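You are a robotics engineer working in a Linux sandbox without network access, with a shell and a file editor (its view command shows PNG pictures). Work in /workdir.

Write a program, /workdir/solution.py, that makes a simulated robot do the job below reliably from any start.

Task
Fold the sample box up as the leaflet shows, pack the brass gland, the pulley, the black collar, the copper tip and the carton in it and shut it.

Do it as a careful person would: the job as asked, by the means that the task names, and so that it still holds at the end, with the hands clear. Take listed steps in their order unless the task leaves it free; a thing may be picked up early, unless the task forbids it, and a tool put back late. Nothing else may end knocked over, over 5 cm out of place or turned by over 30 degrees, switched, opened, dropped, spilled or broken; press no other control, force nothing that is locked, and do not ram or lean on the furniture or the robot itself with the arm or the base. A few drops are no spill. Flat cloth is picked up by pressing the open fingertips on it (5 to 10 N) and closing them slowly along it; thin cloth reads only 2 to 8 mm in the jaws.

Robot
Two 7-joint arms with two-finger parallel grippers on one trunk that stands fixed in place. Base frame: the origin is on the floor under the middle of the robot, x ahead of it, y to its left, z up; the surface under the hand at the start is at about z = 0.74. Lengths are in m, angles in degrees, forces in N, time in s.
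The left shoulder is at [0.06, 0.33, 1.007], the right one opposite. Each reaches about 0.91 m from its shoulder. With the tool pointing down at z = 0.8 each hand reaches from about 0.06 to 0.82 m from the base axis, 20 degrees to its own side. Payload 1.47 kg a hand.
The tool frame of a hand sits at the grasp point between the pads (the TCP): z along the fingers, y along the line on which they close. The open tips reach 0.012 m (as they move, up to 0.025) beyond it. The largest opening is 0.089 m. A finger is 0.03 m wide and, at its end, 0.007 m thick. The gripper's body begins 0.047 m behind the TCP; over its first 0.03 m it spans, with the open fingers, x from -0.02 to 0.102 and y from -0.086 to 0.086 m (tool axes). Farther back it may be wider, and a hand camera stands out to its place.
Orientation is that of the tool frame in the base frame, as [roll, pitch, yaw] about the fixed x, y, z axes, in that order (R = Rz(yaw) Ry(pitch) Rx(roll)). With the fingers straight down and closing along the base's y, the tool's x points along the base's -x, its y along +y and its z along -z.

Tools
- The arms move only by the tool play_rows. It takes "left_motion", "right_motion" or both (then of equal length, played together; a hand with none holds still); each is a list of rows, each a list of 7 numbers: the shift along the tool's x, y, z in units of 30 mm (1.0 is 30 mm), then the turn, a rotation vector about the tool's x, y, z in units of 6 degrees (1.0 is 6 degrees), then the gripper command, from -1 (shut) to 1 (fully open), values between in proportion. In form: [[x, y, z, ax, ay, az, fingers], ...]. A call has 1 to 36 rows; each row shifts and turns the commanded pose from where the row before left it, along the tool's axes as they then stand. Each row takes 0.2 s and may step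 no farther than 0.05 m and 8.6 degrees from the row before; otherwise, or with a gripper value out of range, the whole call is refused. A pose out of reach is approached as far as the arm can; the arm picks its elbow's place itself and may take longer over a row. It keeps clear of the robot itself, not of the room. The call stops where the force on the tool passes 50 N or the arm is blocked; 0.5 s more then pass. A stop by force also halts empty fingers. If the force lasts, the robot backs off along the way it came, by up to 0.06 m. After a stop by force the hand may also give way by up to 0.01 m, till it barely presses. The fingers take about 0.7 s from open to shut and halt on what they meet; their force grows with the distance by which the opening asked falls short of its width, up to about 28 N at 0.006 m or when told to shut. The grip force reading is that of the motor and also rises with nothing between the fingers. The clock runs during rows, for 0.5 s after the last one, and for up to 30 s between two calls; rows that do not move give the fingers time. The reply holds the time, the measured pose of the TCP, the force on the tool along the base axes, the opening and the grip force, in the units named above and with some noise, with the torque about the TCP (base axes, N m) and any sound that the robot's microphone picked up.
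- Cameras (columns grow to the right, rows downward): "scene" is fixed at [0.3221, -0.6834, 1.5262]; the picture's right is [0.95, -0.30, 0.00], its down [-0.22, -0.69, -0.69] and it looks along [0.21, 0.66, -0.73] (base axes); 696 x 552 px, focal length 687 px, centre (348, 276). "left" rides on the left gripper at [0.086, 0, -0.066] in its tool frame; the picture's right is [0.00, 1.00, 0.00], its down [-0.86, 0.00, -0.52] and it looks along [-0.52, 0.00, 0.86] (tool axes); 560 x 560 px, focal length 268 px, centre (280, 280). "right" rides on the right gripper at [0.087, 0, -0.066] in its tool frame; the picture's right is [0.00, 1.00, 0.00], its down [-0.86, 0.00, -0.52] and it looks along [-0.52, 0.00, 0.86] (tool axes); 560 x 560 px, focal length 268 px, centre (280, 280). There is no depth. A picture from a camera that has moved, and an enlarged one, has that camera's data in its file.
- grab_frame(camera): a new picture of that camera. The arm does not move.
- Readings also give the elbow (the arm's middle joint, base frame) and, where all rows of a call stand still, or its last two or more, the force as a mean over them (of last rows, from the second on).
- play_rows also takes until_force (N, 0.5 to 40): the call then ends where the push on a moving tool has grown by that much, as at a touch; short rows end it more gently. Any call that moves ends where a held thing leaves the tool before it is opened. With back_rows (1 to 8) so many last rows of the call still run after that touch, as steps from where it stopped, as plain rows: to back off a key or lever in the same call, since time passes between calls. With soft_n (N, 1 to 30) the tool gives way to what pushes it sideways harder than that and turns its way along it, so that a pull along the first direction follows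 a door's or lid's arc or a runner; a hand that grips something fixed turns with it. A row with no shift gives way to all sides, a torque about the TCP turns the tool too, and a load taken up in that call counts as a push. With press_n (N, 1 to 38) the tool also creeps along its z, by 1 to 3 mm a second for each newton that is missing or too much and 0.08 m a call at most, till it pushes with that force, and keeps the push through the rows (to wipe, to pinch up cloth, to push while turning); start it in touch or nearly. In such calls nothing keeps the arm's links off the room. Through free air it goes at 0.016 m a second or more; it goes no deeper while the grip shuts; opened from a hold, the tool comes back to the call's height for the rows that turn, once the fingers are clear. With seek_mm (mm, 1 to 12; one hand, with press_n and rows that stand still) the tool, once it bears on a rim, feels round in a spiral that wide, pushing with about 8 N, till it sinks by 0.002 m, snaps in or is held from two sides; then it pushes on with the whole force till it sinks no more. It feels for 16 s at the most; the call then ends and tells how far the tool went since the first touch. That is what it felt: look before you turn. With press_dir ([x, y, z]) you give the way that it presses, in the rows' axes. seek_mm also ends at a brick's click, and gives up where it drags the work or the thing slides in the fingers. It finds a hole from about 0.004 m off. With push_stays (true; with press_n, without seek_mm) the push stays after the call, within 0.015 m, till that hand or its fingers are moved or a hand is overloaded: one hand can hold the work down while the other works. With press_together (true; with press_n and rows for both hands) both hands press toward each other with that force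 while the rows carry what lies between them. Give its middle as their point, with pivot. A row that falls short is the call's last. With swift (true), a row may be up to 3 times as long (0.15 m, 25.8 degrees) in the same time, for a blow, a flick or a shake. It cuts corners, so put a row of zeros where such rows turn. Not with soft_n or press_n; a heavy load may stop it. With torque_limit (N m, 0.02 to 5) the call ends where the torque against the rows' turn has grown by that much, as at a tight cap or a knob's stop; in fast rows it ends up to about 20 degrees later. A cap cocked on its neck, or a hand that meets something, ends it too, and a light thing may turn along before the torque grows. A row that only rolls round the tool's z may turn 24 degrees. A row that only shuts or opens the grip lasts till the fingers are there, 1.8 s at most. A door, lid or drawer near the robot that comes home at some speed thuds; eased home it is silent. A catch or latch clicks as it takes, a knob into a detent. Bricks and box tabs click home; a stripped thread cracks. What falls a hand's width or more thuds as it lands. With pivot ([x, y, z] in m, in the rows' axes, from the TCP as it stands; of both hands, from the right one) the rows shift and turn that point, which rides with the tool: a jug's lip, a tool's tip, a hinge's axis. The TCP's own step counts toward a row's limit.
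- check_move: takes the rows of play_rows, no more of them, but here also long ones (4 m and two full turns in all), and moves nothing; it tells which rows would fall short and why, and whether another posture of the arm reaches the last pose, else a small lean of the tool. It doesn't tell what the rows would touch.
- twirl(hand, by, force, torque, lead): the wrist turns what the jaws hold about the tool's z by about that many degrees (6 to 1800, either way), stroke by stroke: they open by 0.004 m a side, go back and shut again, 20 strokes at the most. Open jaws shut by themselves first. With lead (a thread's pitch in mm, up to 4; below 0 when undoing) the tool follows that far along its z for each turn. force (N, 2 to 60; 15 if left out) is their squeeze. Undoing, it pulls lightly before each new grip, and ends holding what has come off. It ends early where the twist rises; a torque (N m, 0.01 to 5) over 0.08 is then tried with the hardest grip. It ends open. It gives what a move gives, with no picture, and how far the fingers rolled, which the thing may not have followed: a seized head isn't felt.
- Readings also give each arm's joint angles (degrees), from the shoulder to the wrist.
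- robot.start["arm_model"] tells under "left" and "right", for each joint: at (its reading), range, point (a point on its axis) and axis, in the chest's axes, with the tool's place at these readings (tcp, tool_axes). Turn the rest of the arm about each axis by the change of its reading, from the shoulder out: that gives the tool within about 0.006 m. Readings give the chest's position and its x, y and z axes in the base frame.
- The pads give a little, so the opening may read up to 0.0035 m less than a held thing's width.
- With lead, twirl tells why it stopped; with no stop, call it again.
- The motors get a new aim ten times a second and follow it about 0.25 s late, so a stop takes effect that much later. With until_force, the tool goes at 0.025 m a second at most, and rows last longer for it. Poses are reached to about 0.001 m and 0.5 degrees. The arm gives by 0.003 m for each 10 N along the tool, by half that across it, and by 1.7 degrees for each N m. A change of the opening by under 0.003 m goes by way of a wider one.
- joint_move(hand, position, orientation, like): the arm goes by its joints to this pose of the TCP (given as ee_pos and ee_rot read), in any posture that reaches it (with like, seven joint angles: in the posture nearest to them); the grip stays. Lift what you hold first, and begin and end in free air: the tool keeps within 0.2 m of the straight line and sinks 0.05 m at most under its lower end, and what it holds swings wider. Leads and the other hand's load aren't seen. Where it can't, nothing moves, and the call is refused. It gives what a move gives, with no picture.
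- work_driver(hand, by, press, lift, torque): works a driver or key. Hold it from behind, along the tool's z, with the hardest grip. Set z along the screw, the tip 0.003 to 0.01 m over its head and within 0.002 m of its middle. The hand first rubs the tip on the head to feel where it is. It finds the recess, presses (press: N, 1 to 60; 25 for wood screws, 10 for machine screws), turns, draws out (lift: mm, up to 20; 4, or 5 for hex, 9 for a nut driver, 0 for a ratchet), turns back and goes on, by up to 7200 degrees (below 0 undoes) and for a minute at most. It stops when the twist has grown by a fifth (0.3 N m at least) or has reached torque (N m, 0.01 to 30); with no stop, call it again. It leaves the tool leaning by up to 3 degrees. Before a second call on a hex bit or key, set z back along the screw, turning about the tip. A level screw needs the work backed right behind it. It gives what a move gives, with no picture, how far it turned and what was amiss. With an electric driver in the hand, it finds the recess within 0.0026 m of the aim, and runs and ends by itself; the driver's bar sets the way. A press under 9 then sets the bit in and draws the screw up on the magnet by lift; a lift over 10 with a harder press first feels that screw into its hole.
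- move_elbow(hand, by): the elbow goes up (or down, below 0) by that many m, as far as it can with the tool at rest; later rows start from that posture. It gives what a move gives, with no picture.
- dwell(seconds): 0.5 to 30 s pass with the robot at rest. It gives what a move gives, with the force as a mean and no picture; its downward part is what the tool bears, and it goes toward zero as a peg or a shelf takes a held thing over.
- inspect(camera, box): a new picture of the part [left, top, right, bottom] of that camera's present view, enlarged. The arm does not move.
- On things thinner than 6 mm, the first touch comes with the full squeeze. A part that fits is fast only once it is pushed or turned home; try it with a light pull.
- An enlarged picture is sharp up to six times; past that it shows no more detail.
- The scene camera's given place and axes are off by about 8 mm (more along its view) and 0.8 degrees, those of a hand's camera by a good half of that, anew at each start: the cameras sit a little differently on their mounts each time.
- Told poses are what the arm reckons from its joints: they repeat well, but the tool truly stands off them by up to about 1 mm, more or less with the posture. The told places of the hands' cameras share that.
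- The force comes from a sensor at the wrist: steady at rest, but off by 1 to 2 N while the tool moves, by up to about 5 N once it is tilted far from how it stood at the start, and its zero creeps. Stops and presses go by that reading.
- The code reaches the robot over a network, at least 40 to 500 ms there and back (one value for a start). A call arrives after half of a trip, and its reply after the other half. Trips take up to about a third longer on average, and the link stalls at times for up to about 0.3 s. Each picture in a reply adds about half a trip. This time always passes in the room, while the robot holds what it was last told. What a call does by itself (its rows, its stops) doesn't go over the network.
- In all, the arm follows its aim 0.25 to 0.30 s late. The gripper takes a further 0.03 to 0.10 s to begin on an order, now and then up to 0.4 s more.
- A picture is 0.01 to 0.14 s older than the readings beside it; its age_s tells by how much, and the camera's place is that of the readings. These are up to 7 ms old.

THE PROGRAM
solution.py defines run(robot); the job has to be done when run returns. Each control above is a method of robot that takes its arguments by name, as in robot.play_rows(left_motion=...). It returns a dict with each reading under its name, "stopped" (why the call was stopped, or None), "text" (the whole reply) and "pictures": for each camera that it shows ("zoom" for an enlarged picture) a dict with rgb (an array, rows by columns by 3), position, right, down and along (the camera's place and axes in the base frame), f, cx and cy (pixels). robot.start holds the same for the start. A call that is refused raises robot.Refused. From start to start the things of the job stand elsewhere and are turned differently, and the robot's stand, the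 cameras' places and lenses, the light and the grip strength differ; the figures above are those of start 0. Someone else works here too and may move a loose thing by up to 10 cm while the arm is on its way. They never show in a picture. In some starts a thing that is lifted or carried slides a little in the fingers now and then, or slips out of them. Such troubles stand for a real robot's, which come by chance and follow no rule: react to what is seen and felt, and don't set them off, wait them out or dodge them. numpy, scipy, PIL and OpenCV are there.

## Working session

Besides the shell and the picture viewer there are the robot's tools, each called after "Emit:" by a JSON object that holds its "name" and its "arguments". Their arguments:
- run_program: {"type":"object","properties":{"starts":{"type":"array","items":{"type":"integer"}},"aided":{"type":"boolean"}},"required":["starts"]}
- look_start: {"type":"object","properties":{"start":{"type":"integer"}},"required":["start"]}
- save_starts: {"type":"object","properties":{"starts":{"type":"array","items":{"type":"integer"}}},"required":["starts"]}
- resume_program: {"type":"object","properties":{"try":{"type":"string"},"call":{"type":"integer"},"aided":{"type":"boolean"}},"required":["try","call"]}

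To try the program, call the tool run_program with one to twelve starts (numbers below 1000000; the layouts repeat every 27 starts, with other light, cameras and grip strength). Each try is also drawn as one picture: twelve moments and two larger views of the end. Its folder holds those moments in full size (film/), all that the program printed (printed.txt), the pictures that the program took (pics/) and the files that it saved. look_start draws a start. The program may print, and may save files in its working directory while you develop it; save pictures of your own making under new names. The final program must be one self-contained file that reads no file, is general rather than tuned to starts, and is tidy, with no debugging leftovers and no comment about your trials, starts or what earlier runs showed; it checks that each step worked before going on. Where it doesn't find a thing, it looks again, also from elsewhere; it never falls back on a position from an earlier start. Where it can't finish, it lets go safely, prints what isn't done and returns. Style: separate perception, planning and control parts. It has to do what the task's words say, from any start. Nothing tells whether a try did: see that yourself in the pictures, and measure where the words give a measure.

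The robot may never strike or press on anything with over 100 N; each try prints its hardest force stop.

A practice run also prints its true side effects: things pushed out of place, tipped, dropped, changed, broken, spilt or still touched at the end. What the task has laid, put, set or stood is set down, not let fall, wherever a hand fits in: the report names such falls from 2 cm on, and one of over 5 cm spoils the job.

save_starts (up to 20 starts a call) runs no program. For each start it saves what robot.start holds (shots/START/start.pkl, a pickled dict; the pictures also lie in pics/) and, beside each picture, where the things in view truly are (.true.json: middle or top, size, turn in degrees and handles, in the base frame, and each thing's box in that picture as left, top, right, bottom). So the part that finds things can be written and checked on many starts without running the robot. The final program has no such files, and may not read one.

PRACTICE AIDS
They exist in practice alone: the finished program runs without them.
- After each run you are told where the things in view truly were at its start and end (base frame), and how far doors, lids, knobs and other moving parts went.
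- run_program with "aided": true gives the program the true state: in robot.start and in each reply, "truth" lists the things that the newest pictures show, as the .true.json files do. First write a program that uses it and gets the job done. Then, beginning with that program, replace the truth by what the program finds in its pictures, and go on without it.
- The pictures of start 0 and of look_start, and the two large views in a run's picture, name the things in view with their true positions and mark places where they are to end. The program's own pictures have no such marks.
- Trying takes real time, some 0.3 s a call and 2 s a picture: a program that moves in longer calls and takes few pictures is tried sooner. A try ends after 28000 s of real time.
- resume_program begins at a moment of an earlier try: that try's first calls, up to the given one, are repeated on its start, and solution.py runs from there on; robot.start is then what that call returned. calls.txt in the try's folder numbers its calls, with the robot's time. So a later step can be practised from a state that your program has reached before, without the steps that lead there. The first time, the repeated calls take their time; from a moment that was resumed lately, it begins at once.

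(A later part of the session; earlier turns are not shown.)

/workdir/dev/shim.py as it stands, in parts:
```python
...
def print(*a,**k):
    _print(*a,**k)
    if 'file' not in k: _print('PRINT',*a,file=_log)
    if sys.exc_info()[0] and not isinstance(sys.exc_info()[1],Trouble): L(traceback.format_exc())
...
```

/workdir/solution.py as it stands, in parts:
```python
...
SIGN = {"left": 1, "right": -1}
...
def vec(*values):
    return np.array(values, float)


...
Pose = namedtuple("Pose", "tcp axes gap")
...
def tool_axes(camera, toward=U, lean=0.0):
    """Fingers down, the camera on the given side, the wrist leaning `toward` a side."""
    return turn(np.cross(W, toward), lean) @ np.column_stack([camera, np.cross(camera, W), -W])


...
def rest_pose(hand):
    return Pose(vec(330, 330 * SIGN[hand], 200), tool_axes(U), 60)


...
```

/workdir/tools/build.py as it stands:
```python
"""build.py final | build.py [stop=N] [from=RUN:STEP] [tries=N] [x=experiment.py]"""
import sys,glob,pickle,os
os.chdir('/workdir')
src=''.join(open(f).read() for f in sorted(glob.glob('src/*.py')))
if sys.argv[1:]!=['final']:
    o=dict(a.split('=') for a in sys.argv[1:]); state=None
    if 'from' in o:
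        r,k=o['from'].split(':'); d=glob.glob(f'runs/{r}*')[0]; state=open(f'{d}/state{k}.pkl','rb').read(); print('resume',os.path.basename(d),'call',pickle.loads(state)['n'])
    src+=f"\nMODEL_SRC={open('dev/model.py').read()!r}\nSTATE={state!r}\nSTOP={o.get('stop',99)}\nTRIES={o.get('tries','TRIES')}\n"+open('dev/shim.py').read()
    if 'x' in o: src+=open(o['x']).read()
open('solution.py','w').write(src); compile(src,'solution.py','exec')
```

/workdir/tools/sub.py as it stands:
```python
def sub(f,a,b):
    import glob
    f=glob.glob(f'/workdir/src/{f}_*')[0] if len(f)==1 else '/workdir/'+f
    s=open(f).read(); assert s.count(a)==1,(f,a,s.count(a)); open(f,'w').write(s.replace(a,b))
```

Emit:
{"name": "run_program", "arguments": {"starts": [45,46,54,55,56,57,58,71], "aided": true}}

```text
start 45: the program ran to its end; ended at 1113 s after 559 calls; force stops 0; side effects: none; picture: runs/100_start45/film.png
truly, at the start (base frame, m): sample box middle [0.612, 0.128, 0.741], turned -39.0 degrees; brass gland middle [0.439, 0.363, 0.753], turned -50.0 degrees; sample box inside top [0.614, 0.13, 0.743], turned -39.0 degrees; pulley middle [0.42, 0.189, 0.75], turned 117.0 degrees; black collar middle [0.652, 0.464, 0.749], turned 77.0 degrees; copper tip middle [0.434, -0.066, 0.755], turned 106.0 degrees; carton middle [0.348, 0.047, 0.751], turned 91.0 degrees; sample box inner wall middle [0.523, 0.017, 0.741], turned to 0.0 degrees (shut 90.0, open 0.0); sample box wall top middle [0.539, 0.037, 0.741], turned to -0.0 degrees (shut 90.0, open 0.0); sample box front wall middle [0.555, 0.057, 0.741], turned to -0.0 degrees (shut 90.0, open 0.0); sample box left front ear middle [0.468, 0.124, 0.741], turned to -0.0 degrees (shut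 90.0, open 0.0); sample box right front ear middle [0.638, -0.013, 0.741], turned to -0.0 degrees (shut 90.0, open 0.0); sample box left side middle [0.528, 0.197, 0.741], turned to 0.0 degrees (shut 90.0, open 0.0); sample box right side middle [0.697, 0.06, 0.741], turned to 0.0 degrees (shut 90.0, open 0.0); sample box left back ear middle [0.585, 0.268, 0.741], turned to 0.0 degrees (shut 90.0, open 0.0); sample box back wall middle [0.67, 0.2, 0.741], turned to -0.0 degrees (shut 90.0, open 0.0)
truly, at the end (base frame, m): sample box left side middle [0.37, 0.257, 0.764], turned to 89.8 degrees (shut 90.0, open 0.0); sample box left lid wing middle [0.375, 0.253, 0.766], turned to 89.3 degrees (shut 90.0, open 0.0); sample box wall top middle [0.304, 0.171, 0.787], turned to 81.5 degrees (shut 90.0, open 0.0); sample box lid middle [0.377, 0.171, 0.783], turned to 95.6 degrees (shut 90.0, open 0.0); sample box inner wall middle [0.308, 0.171, 0.765], turned to 97.5 degrees (shut 90.0, open 0.0); sample box front wall middle [0.301, 0.17, 0.764], turned to 89.4 degrees (shut 90.0, open 0.0); sample box back wall middle [0.44, 0.171, 0.764], turned to 87.4 degrees (shut 90.0, open 0.0); sample box right side middle [0.371, 0.084, 0.764], turned to 89.7 degrees (shut 90.0, open 0.0); leaflet middle [0.763, -0.255, 0.873], turned -75.0 degrees
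truly, parts that move: sample box inner wall turns from 90 (shut) to 0 (open) degrees: 0 at the start, 0 to 126.2 on the way, 97.5 at the end; sample box wall top turns from 90 (shut) to 0 (open) degrees: -0 at the start, -0.3 to 86.5 on the way, 81.5 at the end; sample box front wall turns from 90 (shut) to 0 (open) degrees: -0 at the start, -0.2 to 90.7 on the way, 89.4 at the end; sample box left front ear turns from 90 (shut) to 0 (open) degrees: -0 at the start, -24.5 to 172 on the way, 89.6 at the end; sample box right front ear turns from 90 (shut) to 0 (open) degrees: -0 at the start, -22.8 to 172 on the way, 89.6 at the end; sample box left side turns from 90 (shut) to 0 (open) degrees: 0 at the start, 0 to 145.8 on the way, 89.8 at the end; sample box right side turns from 90 (shut) to 0 (open) degrees: 0 at the start, 0 to 145.1 on the way, 89.7 at the end; sample box left back ear turns from 90 (shut) to 0 (open) degrees: 0 at the start, -24.4 to 172 on the way, 89.4 at the end
make room to fold: the carton left the fingers
make room to fold: the pulley left the fingers
reached 20

start 46: the program ran to its end; ended at 1064 s after 526 calls; force stops 0; side effects: none; picture: runs/100_start46/film.png
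truly, at the start (base frame, m): sample box middle [0.413, -0.075, 0.741], turned -55.0 degrees; brass gland middle [0.544, 0.276, 0.753], turned 137.0 degrees; sample box inside top [0.415, -0.074, 0.743], turned -55.0 degrees; pulley middle [0.263, 0.084, 0.75], turned -141.0 degrees; black collar middle [0.326, 0.204, 0.749], turned -12.0 degrees; copper tip middle [0.501, -0.362, 0.755], turned 7.0 degrees; carton middle [0.403, -0.324, 0.751], turned 39.0 degrees; sample box left lid wing middle [0.504, 0.11, 0.741], turned to 0.0 degrees (shut 90.0, open 0.0); sample box left back ear middle [0.425, 0.066, 0.741], turned to 0.0 degrees (shut 90.0, open 0.0); sample box right front ear middle [0.399, -0.219, 0.741], turned to -0.0 degrees (shut 90.0, open 0.0); sample box right side middle [0.476, -0.164, 0.741], turned to 0.0 degrees (shut 90.0, open 0.0); sample box left side middle [0.35, 0.014, 0.741], turned to 0.0 degrees (shut 90.0, open 0.0); sample box lid middle [0.559, 0.028, 0.741], turned to -0.0 degrees (shut 90.0, open 0.0); sample box back wall middle [0.488, -0.022, 0.741], turned to -0.0 degrees (shut 90.0, open 0.0); sample box wall top middle [0.317, -0.143, 0.741], turned to -0.0 degrees (shut 90.0, open 0.0); sample box front wall middle [0.338, -0.128, 0.741], turned to -0.0 degrees (shut 90.0, open 0.0)
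truly, at the end (base frame, m): sample box inside top [0.362, 0.0, 0.743], turned -90.0 degrees; sample box right side middle [0.36, -0.087, 0.764], turned to 90.0 degrees (shut 90.0, open 0.0); sample box left side middle [0.36, 0.086, 0.764], turned to 90.2 degrees (shut 90.0, open 0.0); sample box right lid wing middle [0.365, -0.082, 0.766], turned to 89.7 degrees (shut 90.0, open 0.0); sample box left lid wing middle [0.365, 0.082, 0.766], turned to 89.8 degrees (shut 90.0, open 0.0); sample box wall top middle [0.294, -0.001, 0.787], turned to 81.1 degrees (shut 90.0, open 0.0); sample box lid middle [0.367, 0.0, 0.783], turned to 95.6 degrees (shut 90.0, open 0.0); sample box inner wall middle [0.298, -0.001, 0.765], turned to 97.9 degrees (shut 90.0, open 0.0); sample box front wall middle [0.291, -0.001, 0.764], turned to 89.4 degrees (shut 90.0, open 0.0); sample box lid flap middle [0.302, -0.001, 0.762], turned to 84.0 degrees (shut 90.0, open 0.0); sample box back wall middle [0.43, 0.0, 0.764], turned to 87.4 degrees (shut 90.0, open 0.0); leaflet middle [0.742, -0.487, 0.873], turned -102.0 degrees
truly, parts that move: sample box left lid wing turns from 90 (shut) to 0 (open) degrees: 0 at the start, 0 to 172 on the way, 89.8 at the end; sample box left back ear turns from 90 (shut) to 0 (open) degrees: 0 at the start, -23.4 to 172 on the way, 89.4 at the end; sample box right front ear turns from 90 (shut) to 0 (open) degrees: -0 at the start, -24.4 to 172 on the way, 89.6 at the end; sample box right side turns from 90 (shut) to 0 (open) degrees: 0 at the start, 0 to 145.8 on the way, 90 at the end; sample box left side turns from 90 (shut) to 0 (open) degrees: 0 at the start, -0.1 to 145.5 on the way, 90.2 at the end; sample box lid turns from 90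 (shut) to 0 (open) degrees: -0 at the start, -0.3 to 95.6 on the way, 95.6 at the end; sample box back wall turns from 90 (shut) to 0 (open) degrees: -0 at the start, -0.5 to 90.7 on the way, 87.4 at the end; sample box wall top turns from 90 (shut) to 0 (open) degrees: -0 at the start, -0 to 85 on the way, 81.1 at the end
reached 20

start 54: the program ran to its end; ended at 866 s after 452 calls; force stops 0; side effects: none; picture: runs/100_start54/film.png
truly, at the start (base frame, m): sample box middle [0.448, 0.136, 0.741], turned -84.0 degrees; brass gland middle [0.527, 0.443, 0.753], turned -139.0 degrees; sample box inside top [0.449, 0.136, 0.743], turned -84.0 degrees; pulley middle [0.398, 0.518, 0.75], turned -86.0 degrees; black collar middle [0.461, 0.326, 0.749], turned 138.0 degrees; copper tip middle [0.463, -0.158, 0.755], turned -115.0 degrees; carton middle [0.54, -0.308, 0.751], turned -103.0 degrees; sample box right side middle [0.46, 0.028, 0.741], turned to 0.0 degrees (shut 90.0, open 0.0); sample box right back ear middle [0.55, 0.038, 0.741], turned to 0.0 degrees (shut 90.0, open 0.0); sample box right front ear middle [0.366, 0.018, 0.741], turned to -0.0 degrees (shut 90.0, open 0.0); sample box back wall middle [0.539, 0.146, 0.741], turned to -0.0 degrees (shut 90.0, open 0.0); sample box front wall middle [0.356, 0.126, 0.741], turned to -0.0 degrees (shut 90.0, open 0.0); sample box wall top middle [0.331, 0.123, 0.741], turned to -0.0 degrees (shut 90.0, open 0.0); sample box right lid wing middle [0.638, 0.057, 0.741], turned to 0.0 degrees (shut 90.0, open 0.0); sample box inner wall middle [0.305, 0.121, 0.741], turned to -0.0 degrees (shut 90.0, open 0.0); sample box lid middle [0.625, 0.155, 0.741], turned to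 -0.0 degrees (shut 90.0, open 0.0)
truly, at the end (base frame, m): sample box left side middle [0.371, 0.258, 0.764], turned to 89.7 degrees (shut 90.0, open 0.0); sample box left lid wing middle [0.376, 0.253, 0.766], turned to 88.9 degrees (shut 90.0, open 0.0); sample box wall top middle [0.305, 0.171, 0.787], turned to 81.0 degrees (shut 90.0, open 0.0); sample box lid middle [0.378, 0.171, 0.783], turned to 95.6 degrees (shut 90.0, open 0.0); sample box inner wall middle [0.309, 0.171, 0.765], turned to 97.9 degrees (shut 90.0, open 0.0); sample box front wall middle [0.302, 0.171, 0.764], turned to 89.4 degrees (shut 90.0, open 0.0); sample box back wall middle [0.441, 0.171, 0.764], turned to 87.4 degrees (shut 90.0, open 0.0); sample box right side middle [0.371, 0.084, 0.764], turned to 89.9 degrees (shut 90.0, open 0.0)
truly, parts that move: sample box right side turns from 90 (shut) to 0 (open) degrees: 0 at the start, 0 to 145.7 on the way, 89.9 at the end; sample box right back ear turns from 90 (shut) to 0 (open) degrees: 0 at the start, -24.3 to 172 on the way, 89.4 at the end; sample box right front ear turns from 90 (shut) to 0 (open) degrees: -0 at the start, -24.3 to 172 on the way, 89.6 at the end; sample box back wall turns from 90 (shut) to 0 (open) degrees: -0 at the start, -0.2 to 90.6 on the way, 87.4 at the end; sample box front wall turns from 90 (shut) to 0 (open) degrees: -0 at the start, -0.2 to 90.6 on the way, 89.4 at the end; sample box wall top turns from 90 (shut) to 0 (open) degrees: -0 at the start, -0 to 85.7 on the way, 81 at the end; sample box right lid wing turns from 90 (shut) to 0 (open) degrees: 0 at the start, 0 to 172 on the way, 88.9 at the end; sample box inner wall turns from 90 (shut) to 0 (open) degrees: -0 at the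 start, -0 to 125.8 on the way, 97.9 at the end
reached 20

start 55: the program ran to its end; ended at 952 s after 460 calls; force stops 0; side effects: none; picture: runs/100_start55/film.png
truly, at the start (base frame, m): sample box middle [0.51, -0.099, 0.741], turned -90.0 degrees; brass gland middle [0.443, 0.336, 0.753], turned -175.0 degrees; sample box inside top [0.511, -0.099, 0.743], turned -90.0 degrees; pulley middle [0.676, 0.123, 0.75], turned 132.0 degrees; black collar middle [0.464, 0.218, 0.749], turned 91.0 degrees; copper tip middle [0.675, -0.295, 0.755], turned 127.0 degrees; carton middle [0.54, -0.379, 0.751], turned 135.0 degrees; sample box right back ear middle [0.601, -0.208, 0.741], turned to 0.0 degrees (shut 90.0, open 0.0); sample box right side middle [0.51, -0.208, 0.741], turned to 0.0 degrees (shut 90.0, open 0.0); sample box right lid wing middle [0.691, -0.198, 0.741], turned to 0.0 degrees (shut 90.0, open 0.0); sample box right front ear middle [0.416, -0.209, 0.741], turned to -0.0 degrees (shut 90.0, open 0.0); sample box back wall middle [0.601, -0.099, 0.741], turned to -0.0 degrees (shut 90.0, open 0.0); sample box left front ear middle [0.415, 0.009, 0.741], turned to -0.0 degrees (shut 90.0, open 0.0); sample box lid middle [0.688, -0.099, 0.741], turned to -0.0 degrees (shut 90.0, open 0.0); sample box front wall middle [0.418, -0.1, 0.741], turned to -0.0 degrees (shut 90.0, open 0.0); sample box left side middle [0.509, 0.01, 0.741], turned to 0.0 degrees (shut 90.0, open 0.0)
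truly, at the end (base frame, m): sample box inside top [0.41, 0.007, 0.743], turned -90.0 degrees; sample box left side middle [0.409, 0.094, 0.764], turned to 89.7 degrees (shut 90.0, open 0.0); sample box left lid wing middle [0.414, 0.089, 0.766], turned to 89.0 degrees (shut 90.0, open 0.0); sample box right side middle [0.408, -0.08, 0.764], turned to 89.9 degrees (shut 90.0, open 0.0); sample box right lid wing middle [0.413, -0.075, 0.766], turned to 89.6 degrees (shut 90.0, open 0.0); sample box wall top middle [0.342, 0.007, 0.787], turned to 81.8 degrees (shut 90.0, open 0.0); sample box inner wall middle [0.346, 0.007, 0.765], turned to 97.2 degrees (shut 90.0, open 0.0); sample box front wall middle [0.339, 0.007, 0.764], turned to 89.4 degrees (shut 90.0, open 0.0); sample box lid flap middle [0.351, 0.007, 0.762], turned to 84.0 degrees (shut 90.0, open 0.0); sample box lid middle [0.415, 0.007, 0.783], turned to 95.6 degrees (shut 90.0, open 0.0); sample box back wall middle [0.479, 0.006, 0.764], turned to 87.4 degrees (shut 90.0, open 0.0)
truly, parts that move: sample box right back ear turns from 90 (shut) to 0 (open) degrees: 0 at the start, -24.2 to 172 on the way, 89.4 at the end; sample box right side turns from 90 (shut) to 0 (open) degrees: 0 at the start, 0 to 145.7 on the way, 89.9 at the end; sample box right lid wing turns from 90 (shut) to 0 (open) degrees: 0 at the start, 0 to 172 on the way, 89.6 at the end; sample box right front ear turns from 90 (shut) to 0 (open) degrees: -0 at the start, -24.3 to 172 on the way, 89.6 at the end; sample box back wall turns from 90 (shut) to 0 (open) degrees: -0 at the start, -1.3 to 90.7 on the way, 87.4 at the end; sample box left front ear turns from 90 (shut) to 0 (open) degrees: -0 at the start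, -24.8 to 172 on the way, 89.6 at the end; sample box lid turns from 90 (shut) to 0 (open) degrees: -0 at the start, -0.4 to 95.6 on the way, 95.6 at the end; sample box front wall turns from 90 (shut) to 0 (open) degrees: -0 at the start, -0.2 to 90.7 on the way, 89.4 at the end
reached 20

start 56: the program ran to its end; ended at 1194 s after 522 calls; force stops 0; side effects: none; picture: runs/100_start56/film.png
truly, at the start (base frame, m): sample box middle [0.517, 0.013, 0.741], turned -73.0 degrees; brass gland middle [0.287, 0.233, 0.753], turned -8.0 degrees; sample box inside top [0.518, 0.013, 0.743], turned -73.0 degrees; pulley middle [0.32, 0.313, 0.75], turned 102.0 degrees; black collar middle [0.419, 0.203, 0.749], turned -40.0 degrees; copper tip middle [0.546, -0.398, 0.755], turned -26.0 degrees; sample box right side middle [0.549, -0.092, 0.741], turned to 0.0 degrees (shut 90.0, open 0.0); leaflet middle [0.704, -0.418, 0.873], turned -91.0 degrees; sample box right back ear middle [0.636, -0.065, 0.741], turned to 0.0 degrees (shut 90.0, open 0.0); sample box right front ear middle [0.459, -0.119, 0.741], turned to -0.0 degrees (shut 90.0, open 0.0); sample box left side middle [0.484, 0.117, 0.741], turned to 0.0 degrees (shut 90.0, open 0.0); sample box left front ear middle [0.394, 0.089, 0.741], turned to -0.0 degrees (shut 90.0, open 0.0); sample box left back ear middle [0.572, 0.144, 0.741], turned to 0.0 degrees (shut 90.0, open 0.0); sample box right lid wing middle [0.719, -0.029, 0.741], turned to 0.0 degrees (shut 90.0, open 0.0); sample box front wall middle [0.429, -0.014, 0.741], turned to -0.0 degrees (shut 90.0, open 0.0); sample box back wall middle [0.604, 0.04, 0.741], turned to -0.0 degrees (shut 90.0, open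 0.0)
truly, at the end (base frame, m): sample box left side middle [0.369, 0.146, 0.764], turned to 90.4 degrees (shut 90.0, open 0.0); sample box left lid wing middle [0.374, 0.141, 0.767], turned to 90.6 degrees (shut 90.0, open 0.0); sample box wall top middle [0.304, 0.059, 0.787], turned to 86.4 degrees (shut 90.0, open 0.0); sample box lid middle [0.377, 0.059, 0.784], turned to 95.2 degrees (shut 90.0, open 0.0); sample box inner wall middle [0.308, 0.059, 0.765], turned to 92.7 degrees (shut 90.0, open 0.0); sample box lid flap middle [0.312, 0.059, 0.763], turned to 84.4 degrees (shut 90.0, open 0.0); sample box front wall middle [0.301, 0.059, 0.764], turned to 89.4 degrees (shut 90.0, open 0.0); sample box back wall middle [0.44, 0.06, 0.764], turned to 87.3 degrees (shut 90.0, open 0.0); sample box right side middle [0.371, -0.027, 0.764], turned to 89.8 degrees (shut 90.0, open 0.0); leaflet middle [0.704, -0.418, 0.873], turned -91.0 degrees
truly, parts that move: sample box right side turns from 90 (shut) to 0 (open) degrees: 0 at the start, 0 to 145.6 on the way, 89.8 at the end; sample box right back ear turns from 90 (shut) to 0 (open) degrees: 0 at the start, -24 to 172 on the way, 89.4 at the end; sample box right front ear turns from 90 (shut) to 0 (open) degrees: -0 at the start, -24 to 172 on the way, 89.6 at the end; sample box left side turns from 90 (shut) to 0 (open) degrees: 0 at the start, 0 to 145.1 on the way, 90.4 at the end; sample box left front ear turns from 90 (shut) to 0 (open) degrees: -0 at the start, -22.8 to 172 on the way, 89.6 at the end; sample box left back ear turns from 90 (shut) to 0 (open) degrees: 0 at the start, -22.7 to 172 on the way, 89.4 at the end; sample box right lid wing turns from 90 (shut) to 0 (open) degrees: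 0 at the start, 0 to 172 on the way, 90.6 at the end; sample box front wall turns from 90 (shut) to 0 (open) degrees: -0 at the start, -0.2 to 90.7 on the way, 89.4 at the end
make room to fold: the black collar is not in the fingers
make room to fold: the brass gland left the fingers
reached 20

start 57: the program ran to its end; ended at 864 s after 477 calls; force stops 0; side effects: none; picture: runs/100_start57/film.png
truly, at the start (base frame, m): sample box middle [0.571, -0.009, 0.741], turned -44.0 degrees; brass gland middle [0.427, 0.153, 0.753], turned -115.0 degrees; sample box inside top [0.573, -0.008, 0.743], turned -44.0 degrees; pulley middle [0.57, 0.324, 0.75], turned -88.0 degrees; black collar middle [0.434, 0.267, 0.749], turned 167.0 degrees; copper tip middle [0.466, -0.241, 0.755], turned 148.0 degrees; carton middle [0.491, -0.382, 0.751], turned -104.0 degrees; sample box left side middle [0.493, 0.067, 0.741], turned to 0.0 degrees (shut 90.0, open 0.0); sample box left back ear middle [0.557, 0.132, 0.741], turned to 0.0 degrees (shut 90.0, open 0.0); sample box left front ear middle [0.428, -0.001, 0.741], turned to -0.0 degrees (shut 90.0, open 0.0); sample box left lid wing middle [0.626, 0.19, 0.741], turned to 0.0 degrees (shut 90.0, open 0.0); sample box inner wall middle [0.472, -0.112, 0.741], turned to 0.0 degrees (shut 90.0, open 0.0); sample box back wall middle [0.635, 0.057, 0.741], turned to -0.0 degrees (shut 90.0, open 0.0); sample box wall top middle [0.49, -0.094, 0.741], turned to -0.0 degrees (shut 90.0, open 0.0); sample box front wall middle [0.508, -0.075, 0.741], turned to -0.0 degrees (shut 90.0, open 0.0); sample box right front ear middle [0.584, -0.153, 0.741], turned to -0.0 degrees (shut 90.0,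 open 0.0)
truly, at the end (base frame, m): sample box inside top [0.408, 0.07, 0.743], turned -90.0 degrees; sample box left side middle [0.406, 0.157, 0.764], turned to 89.6 degrees (shut 90.0, open 0.0); sample box left lid wing middle [0.411, 0.152, 0.767], turned to 88.9 degrees (shut 90.0, open 0.0); sample box wall top middle [0.34, 0.07, 0.787], turned to 81.7 degrees (shut 90.0, open 0.0); sample box inner wall middle [0.343, 0.07, 0.765], turned to 98.1 degrees (shut 90.0, open 0.0); sample box front wall middle [0.337, 0.07, 0.764], turned to 89.5 degrees (shut 90.0, open 0.0); sample box lid middle [0.413, 0.07, 0.784], turned to 95.0 degrees (shut 90.0, open 0.0); sample box lid flap middle [0.348, 0.07, 0.763], turned to 83.5 degrees (shut 90.0, open 0.0); sample box back wall middle [0.476, 0.07, 0.764], turned to 87.3 degrees (shut 90.0, open 0.0); sample box right side middle [0.406, -0.017, 0.764], turned to 89.7 degrees (shut 90.0, open 0.0); sample box right lid wing middle [0.411, -0.012, 0.767], turned to 88.8 degrees (shut 90.0, open 0.0)
truly, parts that move: sample box left side turns from 90 (shut) to 0 (open) degrees: 0 at the start, -0.1 to 146 on the way, 89.6 at the end; sample box left back ear turns from 90 (shut) to 0 (open) degrees: 0 at the start, -24.9 to 172 on the way, 89.4 at the end; sample box left front ear turns from 90 (shut) to 0 (open) degrees: -0 at the start, -24.9 to 172 on the way, 89.6 at the end; sample box left lid wing turns from 90 (shut) to 0 (open) degrees: 0 at the start, 0 to 172 on the way, 88.9 at the end; sample box inner wall turns from 90 (shut) to 0 (open) degrees: 0 at the start, 0 to 126.7 on the way, 98.1 at the end; sample box back wall turns from 90 (shut) to 0 (open) degrees: -0 at the start, -0.2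 to 90.6 on the way, 87.3 at the end; sample box wall top turns from 90 (shut) to 0 (open) degrees: -0 at the start, -0 to 86.4 on the way, 81.7 at the end; sample box front wall turns from 90 (shut) to 0 (open) degrees: -0 at the start, -0.2 to 90.7 on the way, 89.5 at the end
reached 20

start 58: the program ran to its end; ended at 881 s after 499 calls; force stops 0; side effects: none; picture: runs/100_start58/film.png
truly, at the start (base frame, m): sample box middle [0.53, -0.056, 0.741], turned -99.0 degrees; brass gland middle [0.538, 0.11, 0.753], turned -124.0 degrees; sample box inside top [0.532, -0.056, 0.743], turned -99.0 degrees; pulley middle [0.399, 0.075, 0.75], turned -109.0 degrees; black collar middle [0.574, 0.18, 0.749], turned -24.0 degrees; copper tip middle [0.633, -0.356, 0.755], turned -161.0 degrees; carton middle [0.491, -0.388, 0.751], turned 17.0 degrees; sample box left front ear middle [0.454, 0.066, 0.741], turned to -0.0 degrees (shut 90.0, open 0.0); sample box left side middle [0.547, 0.052, 0.741], turned to 0.0 degrees (shut 90.0, open 0.0); sample box wall top middle [0.414, -0.038, 0.741], turned to -0.0 degrees (shut 90.0, open 0.0); sample box front wall middle [0.44, -0.042, 0.741], turned to -0.0 degrees (shut 90.0, open 0.0); sample box inner wall middle [0.389, -0.034, 0.741], turned to 0.0 degrees (shut 90.0, open 0.0); sample box right front ear middle [0.42, -0.149, 0.741], turned to -0.0 degrees (shut 90.0, open 0.0); sample box left back ear middle [0.637, 0.038, 0.741], turned to 0.0 degrees (shut 90.0, open 0.0); sample box right side middle [0.514, -0.164, 0.741], turned to 0.0 degrees (shut 90.0, open 0.0); sample box back wall middle [0.621, -0.07, 0.741], turned to -0.0 degrees (shut 90.0, open 0.0)
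truly, at the end (base frame, m): sample box inside top [0.411, 0.013, 0.743], turned -90.0 degrees; sample box left side middle [0.41, 0.099, 0.764], turned to 90.3 degrees (shut 90.0, open 0.0); sample box left lid wing middle [0.415, 0.095, 0.767], turned to 88.3 degrees (shut 90.0, open 0.0); sample box right side middle [0.409, -0.074, 0.764], turned to 89.9 degrees (shut 90.0, open 0.0); sample box right lid wing middle [0.414, -0.07, 0.767], turned to 88.2 degrees (shut 90.0, open 0.0); sample box wall top middle [0.343, 0.013, 0.787], turned to 82.5 degrees (shut 90.0, open 0.0); sample box inner wall middle [0.347, 0.013, 0.765], turned to 96.7 degrees (shut 90.0, open 0.0); sample box front wall middle [0.34, 0.013, 0.764], turned to 89.4 degrees (shut 90.0, open 0.0); sample box lid flap middle [0.352, 0.013, 0.763], turned to 84.3 degrees (shut 90.0, open 0.0); sample box lid middle [0.416, 0.013, 0.784], turned to 95.0 degrees (shut 90.0, open 0.0); sample box back wall middle [0.48, 0.012, 0.764], turned to 87.3 degrees (shut 90.0, open 0.0)
truly, parts that move: sample box left front ear turns from 90 (shut) to 0 (open) degrees: -0 at the start, -24.5 to 172 on the way, 89.6 at the end; sample box left side turns from 90 (shut) to 0 (open) degrees: 0 at the start, -0.1 to 145.8 on the way, 90.3 at the end; sample box wall top turns from 90 (shut) to 0 (open) degrees: -0 at the start, -0 to 85.9 on the way, 82.5 at the end; sample box front wall turns from 90 (shut) to 0 (open) degrees: -0 at the start, -0.2 to 90.7 on the way, 89.4 at the end; sample box inner wall turns from 90 (shut) to 0 (open) degrees: 0 at the start, 0 to 126.1 on the way, 96.7 at the end; sample box right front ear turns from 90 (shut) to 0 (open) degrees: -0 at the start, -23.7 to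 172 on the way, 89.6 at the end; sample box left back ear turns from 90 (shut) to 0 (open) degrees: 0 at the start, -24.5 to 172 on the way, 89.4 at the end; sample box right side turns from 90 (shut) to 0 (open) degrees: 0 at the start, 0 to 145.6 on the way, 89.9 at the end
reached 20

start 71: the program ran to its end; ended at 1070 s after 573 calls; force stops 0; side effects: none; picture: runs/100_start71/film.png
truly, at the start (base frame, m): sample box middle [0.554, 0.112, 0.741], turned 85.0 degrees; brass gland middle [0.532, 0.376, 0.753], turned -179.0 degrees; sample box inside top [0.552, 0.113, 0.743], turned 85.0 degrees; pulley middle [0.519, 0.296, 0.75], turned 164.0 degrees; black collar middle [0.793, 0.331, 0.749], turned -133.0 degrees; copper tip middle [0.528, -0.158, 0.755], turned 169.0 degrees; carton middle [0.646, -0.045, 0.751], turned -166.0 degrees; sample box left back ear middle [0.454, 0.012, 0.741], turned to 0.0 degrees (shut 90.0, open 0.0); sample box left side middle [0.544, 0.004, 0.741], turned to -0.0 degrees (shut 90.0, open 0.0); sample box left lid wing middle [0.365, 0.03, 0.741], turned to 0.0 degrees (shut 90.0, open 0.0); sample box right lid wing middle [0.383, 0.227, 0.741], turned to 0.0 degrees (shut 90.0, open 0.0); sample box right back ear middle [0.473, 0.229, 0.741], turned to 0.0 degrees (shut 90.0, open 0.0); sample box back wall middle [0.463, 0.121, 0.741], turned to -0.0 degrees (shut 90.0, open 0.0); sample box left front ear middle [0.638, -0.005, 0.741], turned to -0.0 degrees (shut 90.0, open 0.0); sample box lid middle [0.377, 0.128, 0.741], turned to -0.0 degrees (shut 90.0, open 0.0); sample box right side middle [0.564, 0.221, 0.741], turned to -0.0 degrees (shut 90.0, open 0.0)
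truly, at the end (base frame, m): sample box left side middle [0.46, 0.166, 0.764], turned to 89.8 degrees (shut 90.0, open 0.0); sample box left lid wing middle [0.465, 0.162, 0.766], turned to 88.7 degrees (shut 90.0, open 0.0); sample box wall top middle [0.394, 0.08, 0.787], turned to 81.3 degrees (shut 90.0, open 0.0); sample box front wall middle [0.39, 0.08, 0.764], turned to 89.4 degrees (shut 90.0, open 0.0); sample box inner wall middle [0.397, 0.08, 0.765], turned to 97.7 degrees (shut 90.0, open 0.0); sample box lid flap middle [0.402, 0.08, 0.762], turned to 84.3 degrees (shut 90.0, open 0.0); sample box lid middle [0.467, 0.08, 0.783], turned to 95.3 degrees (shut 90.0, open 0.0); sample box back wall middle [0.53, 0.08, 0.764], turned to 87.4 degrees (shut 90.0, open 0.0); sample box right side middle [0.459, -0.007, 0.764], turned to 89.7 degrees (shut 90.0, open 0.0)
truly, parts that move: sample box left back ear turns from 90 (shut) to 0 (open) degrees: 0 at the start, -24.9 to 172 on the way, 89.4 at the end; sample box left side turns from 90 (shut) to 0 (open) degrees: -0 at the start, -0.1 to 146 on the way, 89.8 at the end; sample box left lid wing turns from 90 (shut) to 0 (open) degrees: 0 at the start, 0 to 172 on the way, 88.7 at the end; sample box right lid wing turns from 90 (shut) to 0 (open) degrees: 0 at the start, 0 to 172 on the way, 88.4 at the end; sample box right back ear turns from 90 (shut) to 0 (open) degrees: 0 at the start, -23.3 to 172 on the way, 89.4 at the end; sample box back wall turns from 90 (shut) to 0 (open) degrees: -0 at the start, -0.3 to 90.6 on the way, 87.4 at the end; sample box left front ear turns from 90 (shut) to 0 (open) degrees: -0 at the start, -25 to 172 on the way, 89.6 at the end; sample box lid turns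 from 90 (shut) to 0 (open) degrees: -0 at the start, -0.4 to 95.3 on the way, 95.3 at the end
pack the black collar: the black collar left the fingers
pack the brass gland: the brass gland left the fingers
reached 20
```

```bash
cd /workdir && cp -r src keep/src_v5 && cat > tools/scan.py <<'E'
import sys,glob,re,numpy as np
for d in sorted(glob.glob(f'/workdir/runs/{sys.argv[1]}_*')):
    L=open(d+'/log.txt').read().split('\n'); step=''; out=[]; fit=None; spots={}; low=1
    for l in L:
        if l.startswith('##'): step=l.split()[1]
        if '!!CLEAR' in l: out.append(f'{step}:{l.split()[0]}:'+l[l.index('!!'):])
        if 'out of reach' in l: out.append(f'{step}:{l.split()[0]}:reach')
        for f in re.findall(r'F\((.*?)\)',l):
            n=np.linalg.norm(np.array(f.split(','),float))
            if n>(42 if ' P' in l or step in('2','3','4','5','6','7','10','11','12') else 14) and step!='1': out.append(f'{step}:{l.split()[0]}:F{n:.0f}')
        m=re.match(r'\s+FIT \w+ a \[(.*?)\] \[(.*?)\]',l)
        if m and step!='19': fit=np.array(m[2].split(),float)
        if m: low=min(low,max(map(float,m[1].split(','))))
        m=re.match(r'\s+SPOT (.*) True \[(.*?)\] n.*err \[(.*?)\] tilt (\d+)',l)
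        if m: spots[m[1]]=(np.array(m[2].split(),float)-np.array(m[3].split(),float))[:2],int(m[4])
    print(d[-11:],'lowfit',low,out,{n[:3]:(*np.round(p-fit[:2]).astype(int).tolist(),t) for n,(p,t) in spots.items()})
E
python3 tools/scan.py 100; for d in runs/100_*; do n=$(grep -n "## 19" $d/log.txt | cut -d: -f1); echo "${d:5} $(tail -n +$n $d/log.txt | grep -A2 -m1 'R(-4[4-9],-8[5-9],8' | cut -d' ' -f3- | tr -s ' ' | tr '\n' '|' | cut -c1-170)"; done; grep -c "L(55[01],22[456],32" runs/100_*/log.txt
```

```text
100_start45 lowfit 0.72 ['10:321:!!CLEAR 7', '11:349:!!CLEAR 5', '18:506:!!CLEAR 5', '18:507:!!CLEAR 6', '18:508:!!CLEAR 6', '18:509:!!CLEAR 6', '18:510:!!CLEAR 6', '18:511:!!CLEAR 1', '18:512:!!CLEAR 1'] {'pul': (-28, -19, 0), 'car': (25, 32, 0), 'bla': (-1, -55, 0), 'bra': (25, -29, 0), 'cop': (-23, 36, 0)}
100_start46 lowfit 0.89 ['10:309:!!CLEAR 6', '11:337:!!CLEAR 5', '12:365:!!CLEAR 8'] {'pul': (-28, -20, 0), 'car': (27, 29, 0), 'bla': (-2, -56, 0), 'bra': (26, -28, 0), 'cop': (-21, 36, 0)}
100_start54 lowfit 0.78 ['11:247:!!CLEAR 4', '12:275:!!CLEAR 7', '18:400:!!CLEAR 5', '18:401:!!CLEAR 6', '18:402:!!CLEAR 6', '18:403:!!CLEAR 6', '18:404:!!CLEAR 0', '18:405:!!CLEAR 1'] {'pul': (-28, -24, 0), 'car': (26, 30, 0), 'bla': (-2, -58, 0), 'bra': (25, -29, 0), 'cop': (-21, 35, 0)}
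100_start55 lowfit 0.67 ['10:227:!!CLEAR 7', '12:283:!!CLEAR 8'] {'pul': (-29, -22, 0), 'car': (24, 30, 0), 'bla': (-4, -56, 0), 'bra': (23, -30, 0), 'cop': (-27, 35, 0)}
100_start56 lowfit 0.8 ['11:328:!!CLEAR 4', '12:356:!!CLEAR 7'] {'pul': (-29, -23, 0), 'bla': (-1, -55, 0), 'bra': (29, -24, 104), 'cop': (-24, 35, 0), 'car': (25, 30, 0)}
100_start57 lowfit 0.81 ['11:267:!!CLEAR 6', '12:295:!!CLEAR 7'] {'pul': (-27, -20, 0), 'car': (26, 30, 0), 'bla': (-3, -57, 0), 'bra': (25, -30, 0), 'cop': (-22, 36, 0)}
100_start58 lowfit 0.61 ['10:266:!!CLEAR 6', '11:294:!!CLEAR 5', '12:322:!!CLEAR 6'] {'pul': (-31, -23, 0), 'car': (26, 31, 0), 'bla': (-4, -55, 0), 'bra': (24, -29, 0), 'cop': (-21, 36, 0)}
100_start71 lowfit 0.61 ['11:324:!!CLEAR 6'] {'pul': (-27, -24, 0), 'car': (27, 29, 0), 'bla': (-2, -57, 0), 'bra': (26, -29, 0), 'cop': (-22, 36, 0)}
100_start45 R(-46,-87,86)g30.4 box(-0,-0;-0.3) |R(-24,-86,35)g30.4 box(-0,-0;-0.3) |R(-25,-86,35)g3.2 box(-0,-0;-0.3) |
100_start46 R(-46,-87,86)g30.0 box(1,1;-0.2) |R(-25,-87,35)g30.0 J[-29,-31,86,159,-91,8,153] box(1,1;-0.2) |R(-26,-86,35)g3.0 box(1,-1;0.8) |
100_start54 R(-46,-86,86)g30.4 box(0,0;0.2) |R(-25,-86,36)g30.4 box(0,0;0.2) |R(-25,-86,36)g3.2 box(0,0;0.2) |
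100_start55 R(-46,-87,86)g29.9 J[58,-10,-4,159,-89,36,132] box(-1,-0;0.5) |R(-25,-87,35)g29.9 box(-1,-0;0.5) |R(-25,-87,35)g2.7 box(-1,-0;0.5) |
100_start56 R(-46,-87,86)g30.5 J[-12,-37,81,160,-31,11,101] box(-0,0;-0.3) |R(-25,-87,34)g30.5 box(-0,0;-0.3) |R(-25,-87,35)g2.9 box(-1,-1;0.4) |
100_start57 R(-47,-87,86)g29.9 box(-0,-1;0.3) |R(-25,-87,35)g29.9 box(-0,-1;0.3) |R(-24,-87,35)g3.2 box(-0,-1;0.3) |
100_start58 R(-46,-86,86)g29.9 J[45,-10,9,158,-87,33,132] box(-1,-2;0.2) |R(-24,-87,35)g29.9 box(-1,-2;0.2) |R(-25,-87,35)g3.2 F(1,-2,1) wt=82 box(0,-0;-0.0) |
100_start71 R(-47,-87,87)g30.0 box(1,-0;0.2) |R(-25,-87,34)g30.0 box(1,-0;0.2) |R(-25,-87,35)g3.2 wt=81 box(1,-0;0.2) |
runs/100_start45/log.txt:6
runs/100_start46/log.txt:2
runs/100_start54/log.txt:2
runs/100_start55/log.txt:2
runs/100_start56/log.txt:6
runs/100_start57/log.txt:2
runs/100_start58/log.txt:2
runs/100_start71/log.txt:2
```

```bash
cd /workdir && sed -n '/^## 18/,/^## 19/p' runs/100_start54/log.txt | cut -c1-150 | head -14; python3 - <<'E'
exec(open('/workdir/tools/sub.py').read())
sub('4','Pose(vec(330, 330 * SIGN[hand], 200), tool_axes(U), 60)','Pose(vec(340, 400 * SIGN[hand], 200), tool_axes(U), 60)')
E
python3 tools/build.py final; grep -n "open(\|pickle\|truth\|start[0-9]" solution.py; wc -l solution.py
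```

```text
## 18 pack the copper tip (resume at call 390)
391 763s L(-41,160,180)g60.3    box(0,1;-0.1)  
392 764s R(-40,-500,179)g59.7    box(0,1;-0.1)  
393 766s R(96,-329,76)g53.6    box(0,1;-0.0)  
   SPOT copper tip True [ 464.1 -158.1   -0. ] n46 a0.87 err [ 1.1 -0.1 -0. ] tilt 0
395 767s R(93,-329,55)g53.6    box(0,1;-0.0)  
396 770s R(93,-329,12)g53.6    box(0,1;-0.0)  
397 771s R(93,-329,9)g27.5    box(0,1;-0.0)  
398 772s R(93,-329,9)g27.5    box(0,1;-0.0)  
399 773s R(93,-329,67)g27.5    box(0,1;-0.0) held[ 0.   0.5 -6.5] t0 
400 777s R(-23,35,67)g27.5    box(0,1;-0.1) held[ 0.5 -0.1 -6. ] t0 !!CLEAR 5
401 780s R(-21,36,12)g27.5 touch   box(0,1;-0.1) held[ 0.5  0.6 -6.3] t0 !!CLEAR 6
402 781s R(-22,36,12)g34.8    box(0,1;-0.1)  !!CLEAR 6
403 782s R(-22,36,42)g34.8    box(0,1;-0.1)  !!CLEAR 6
1930 solution.py
```

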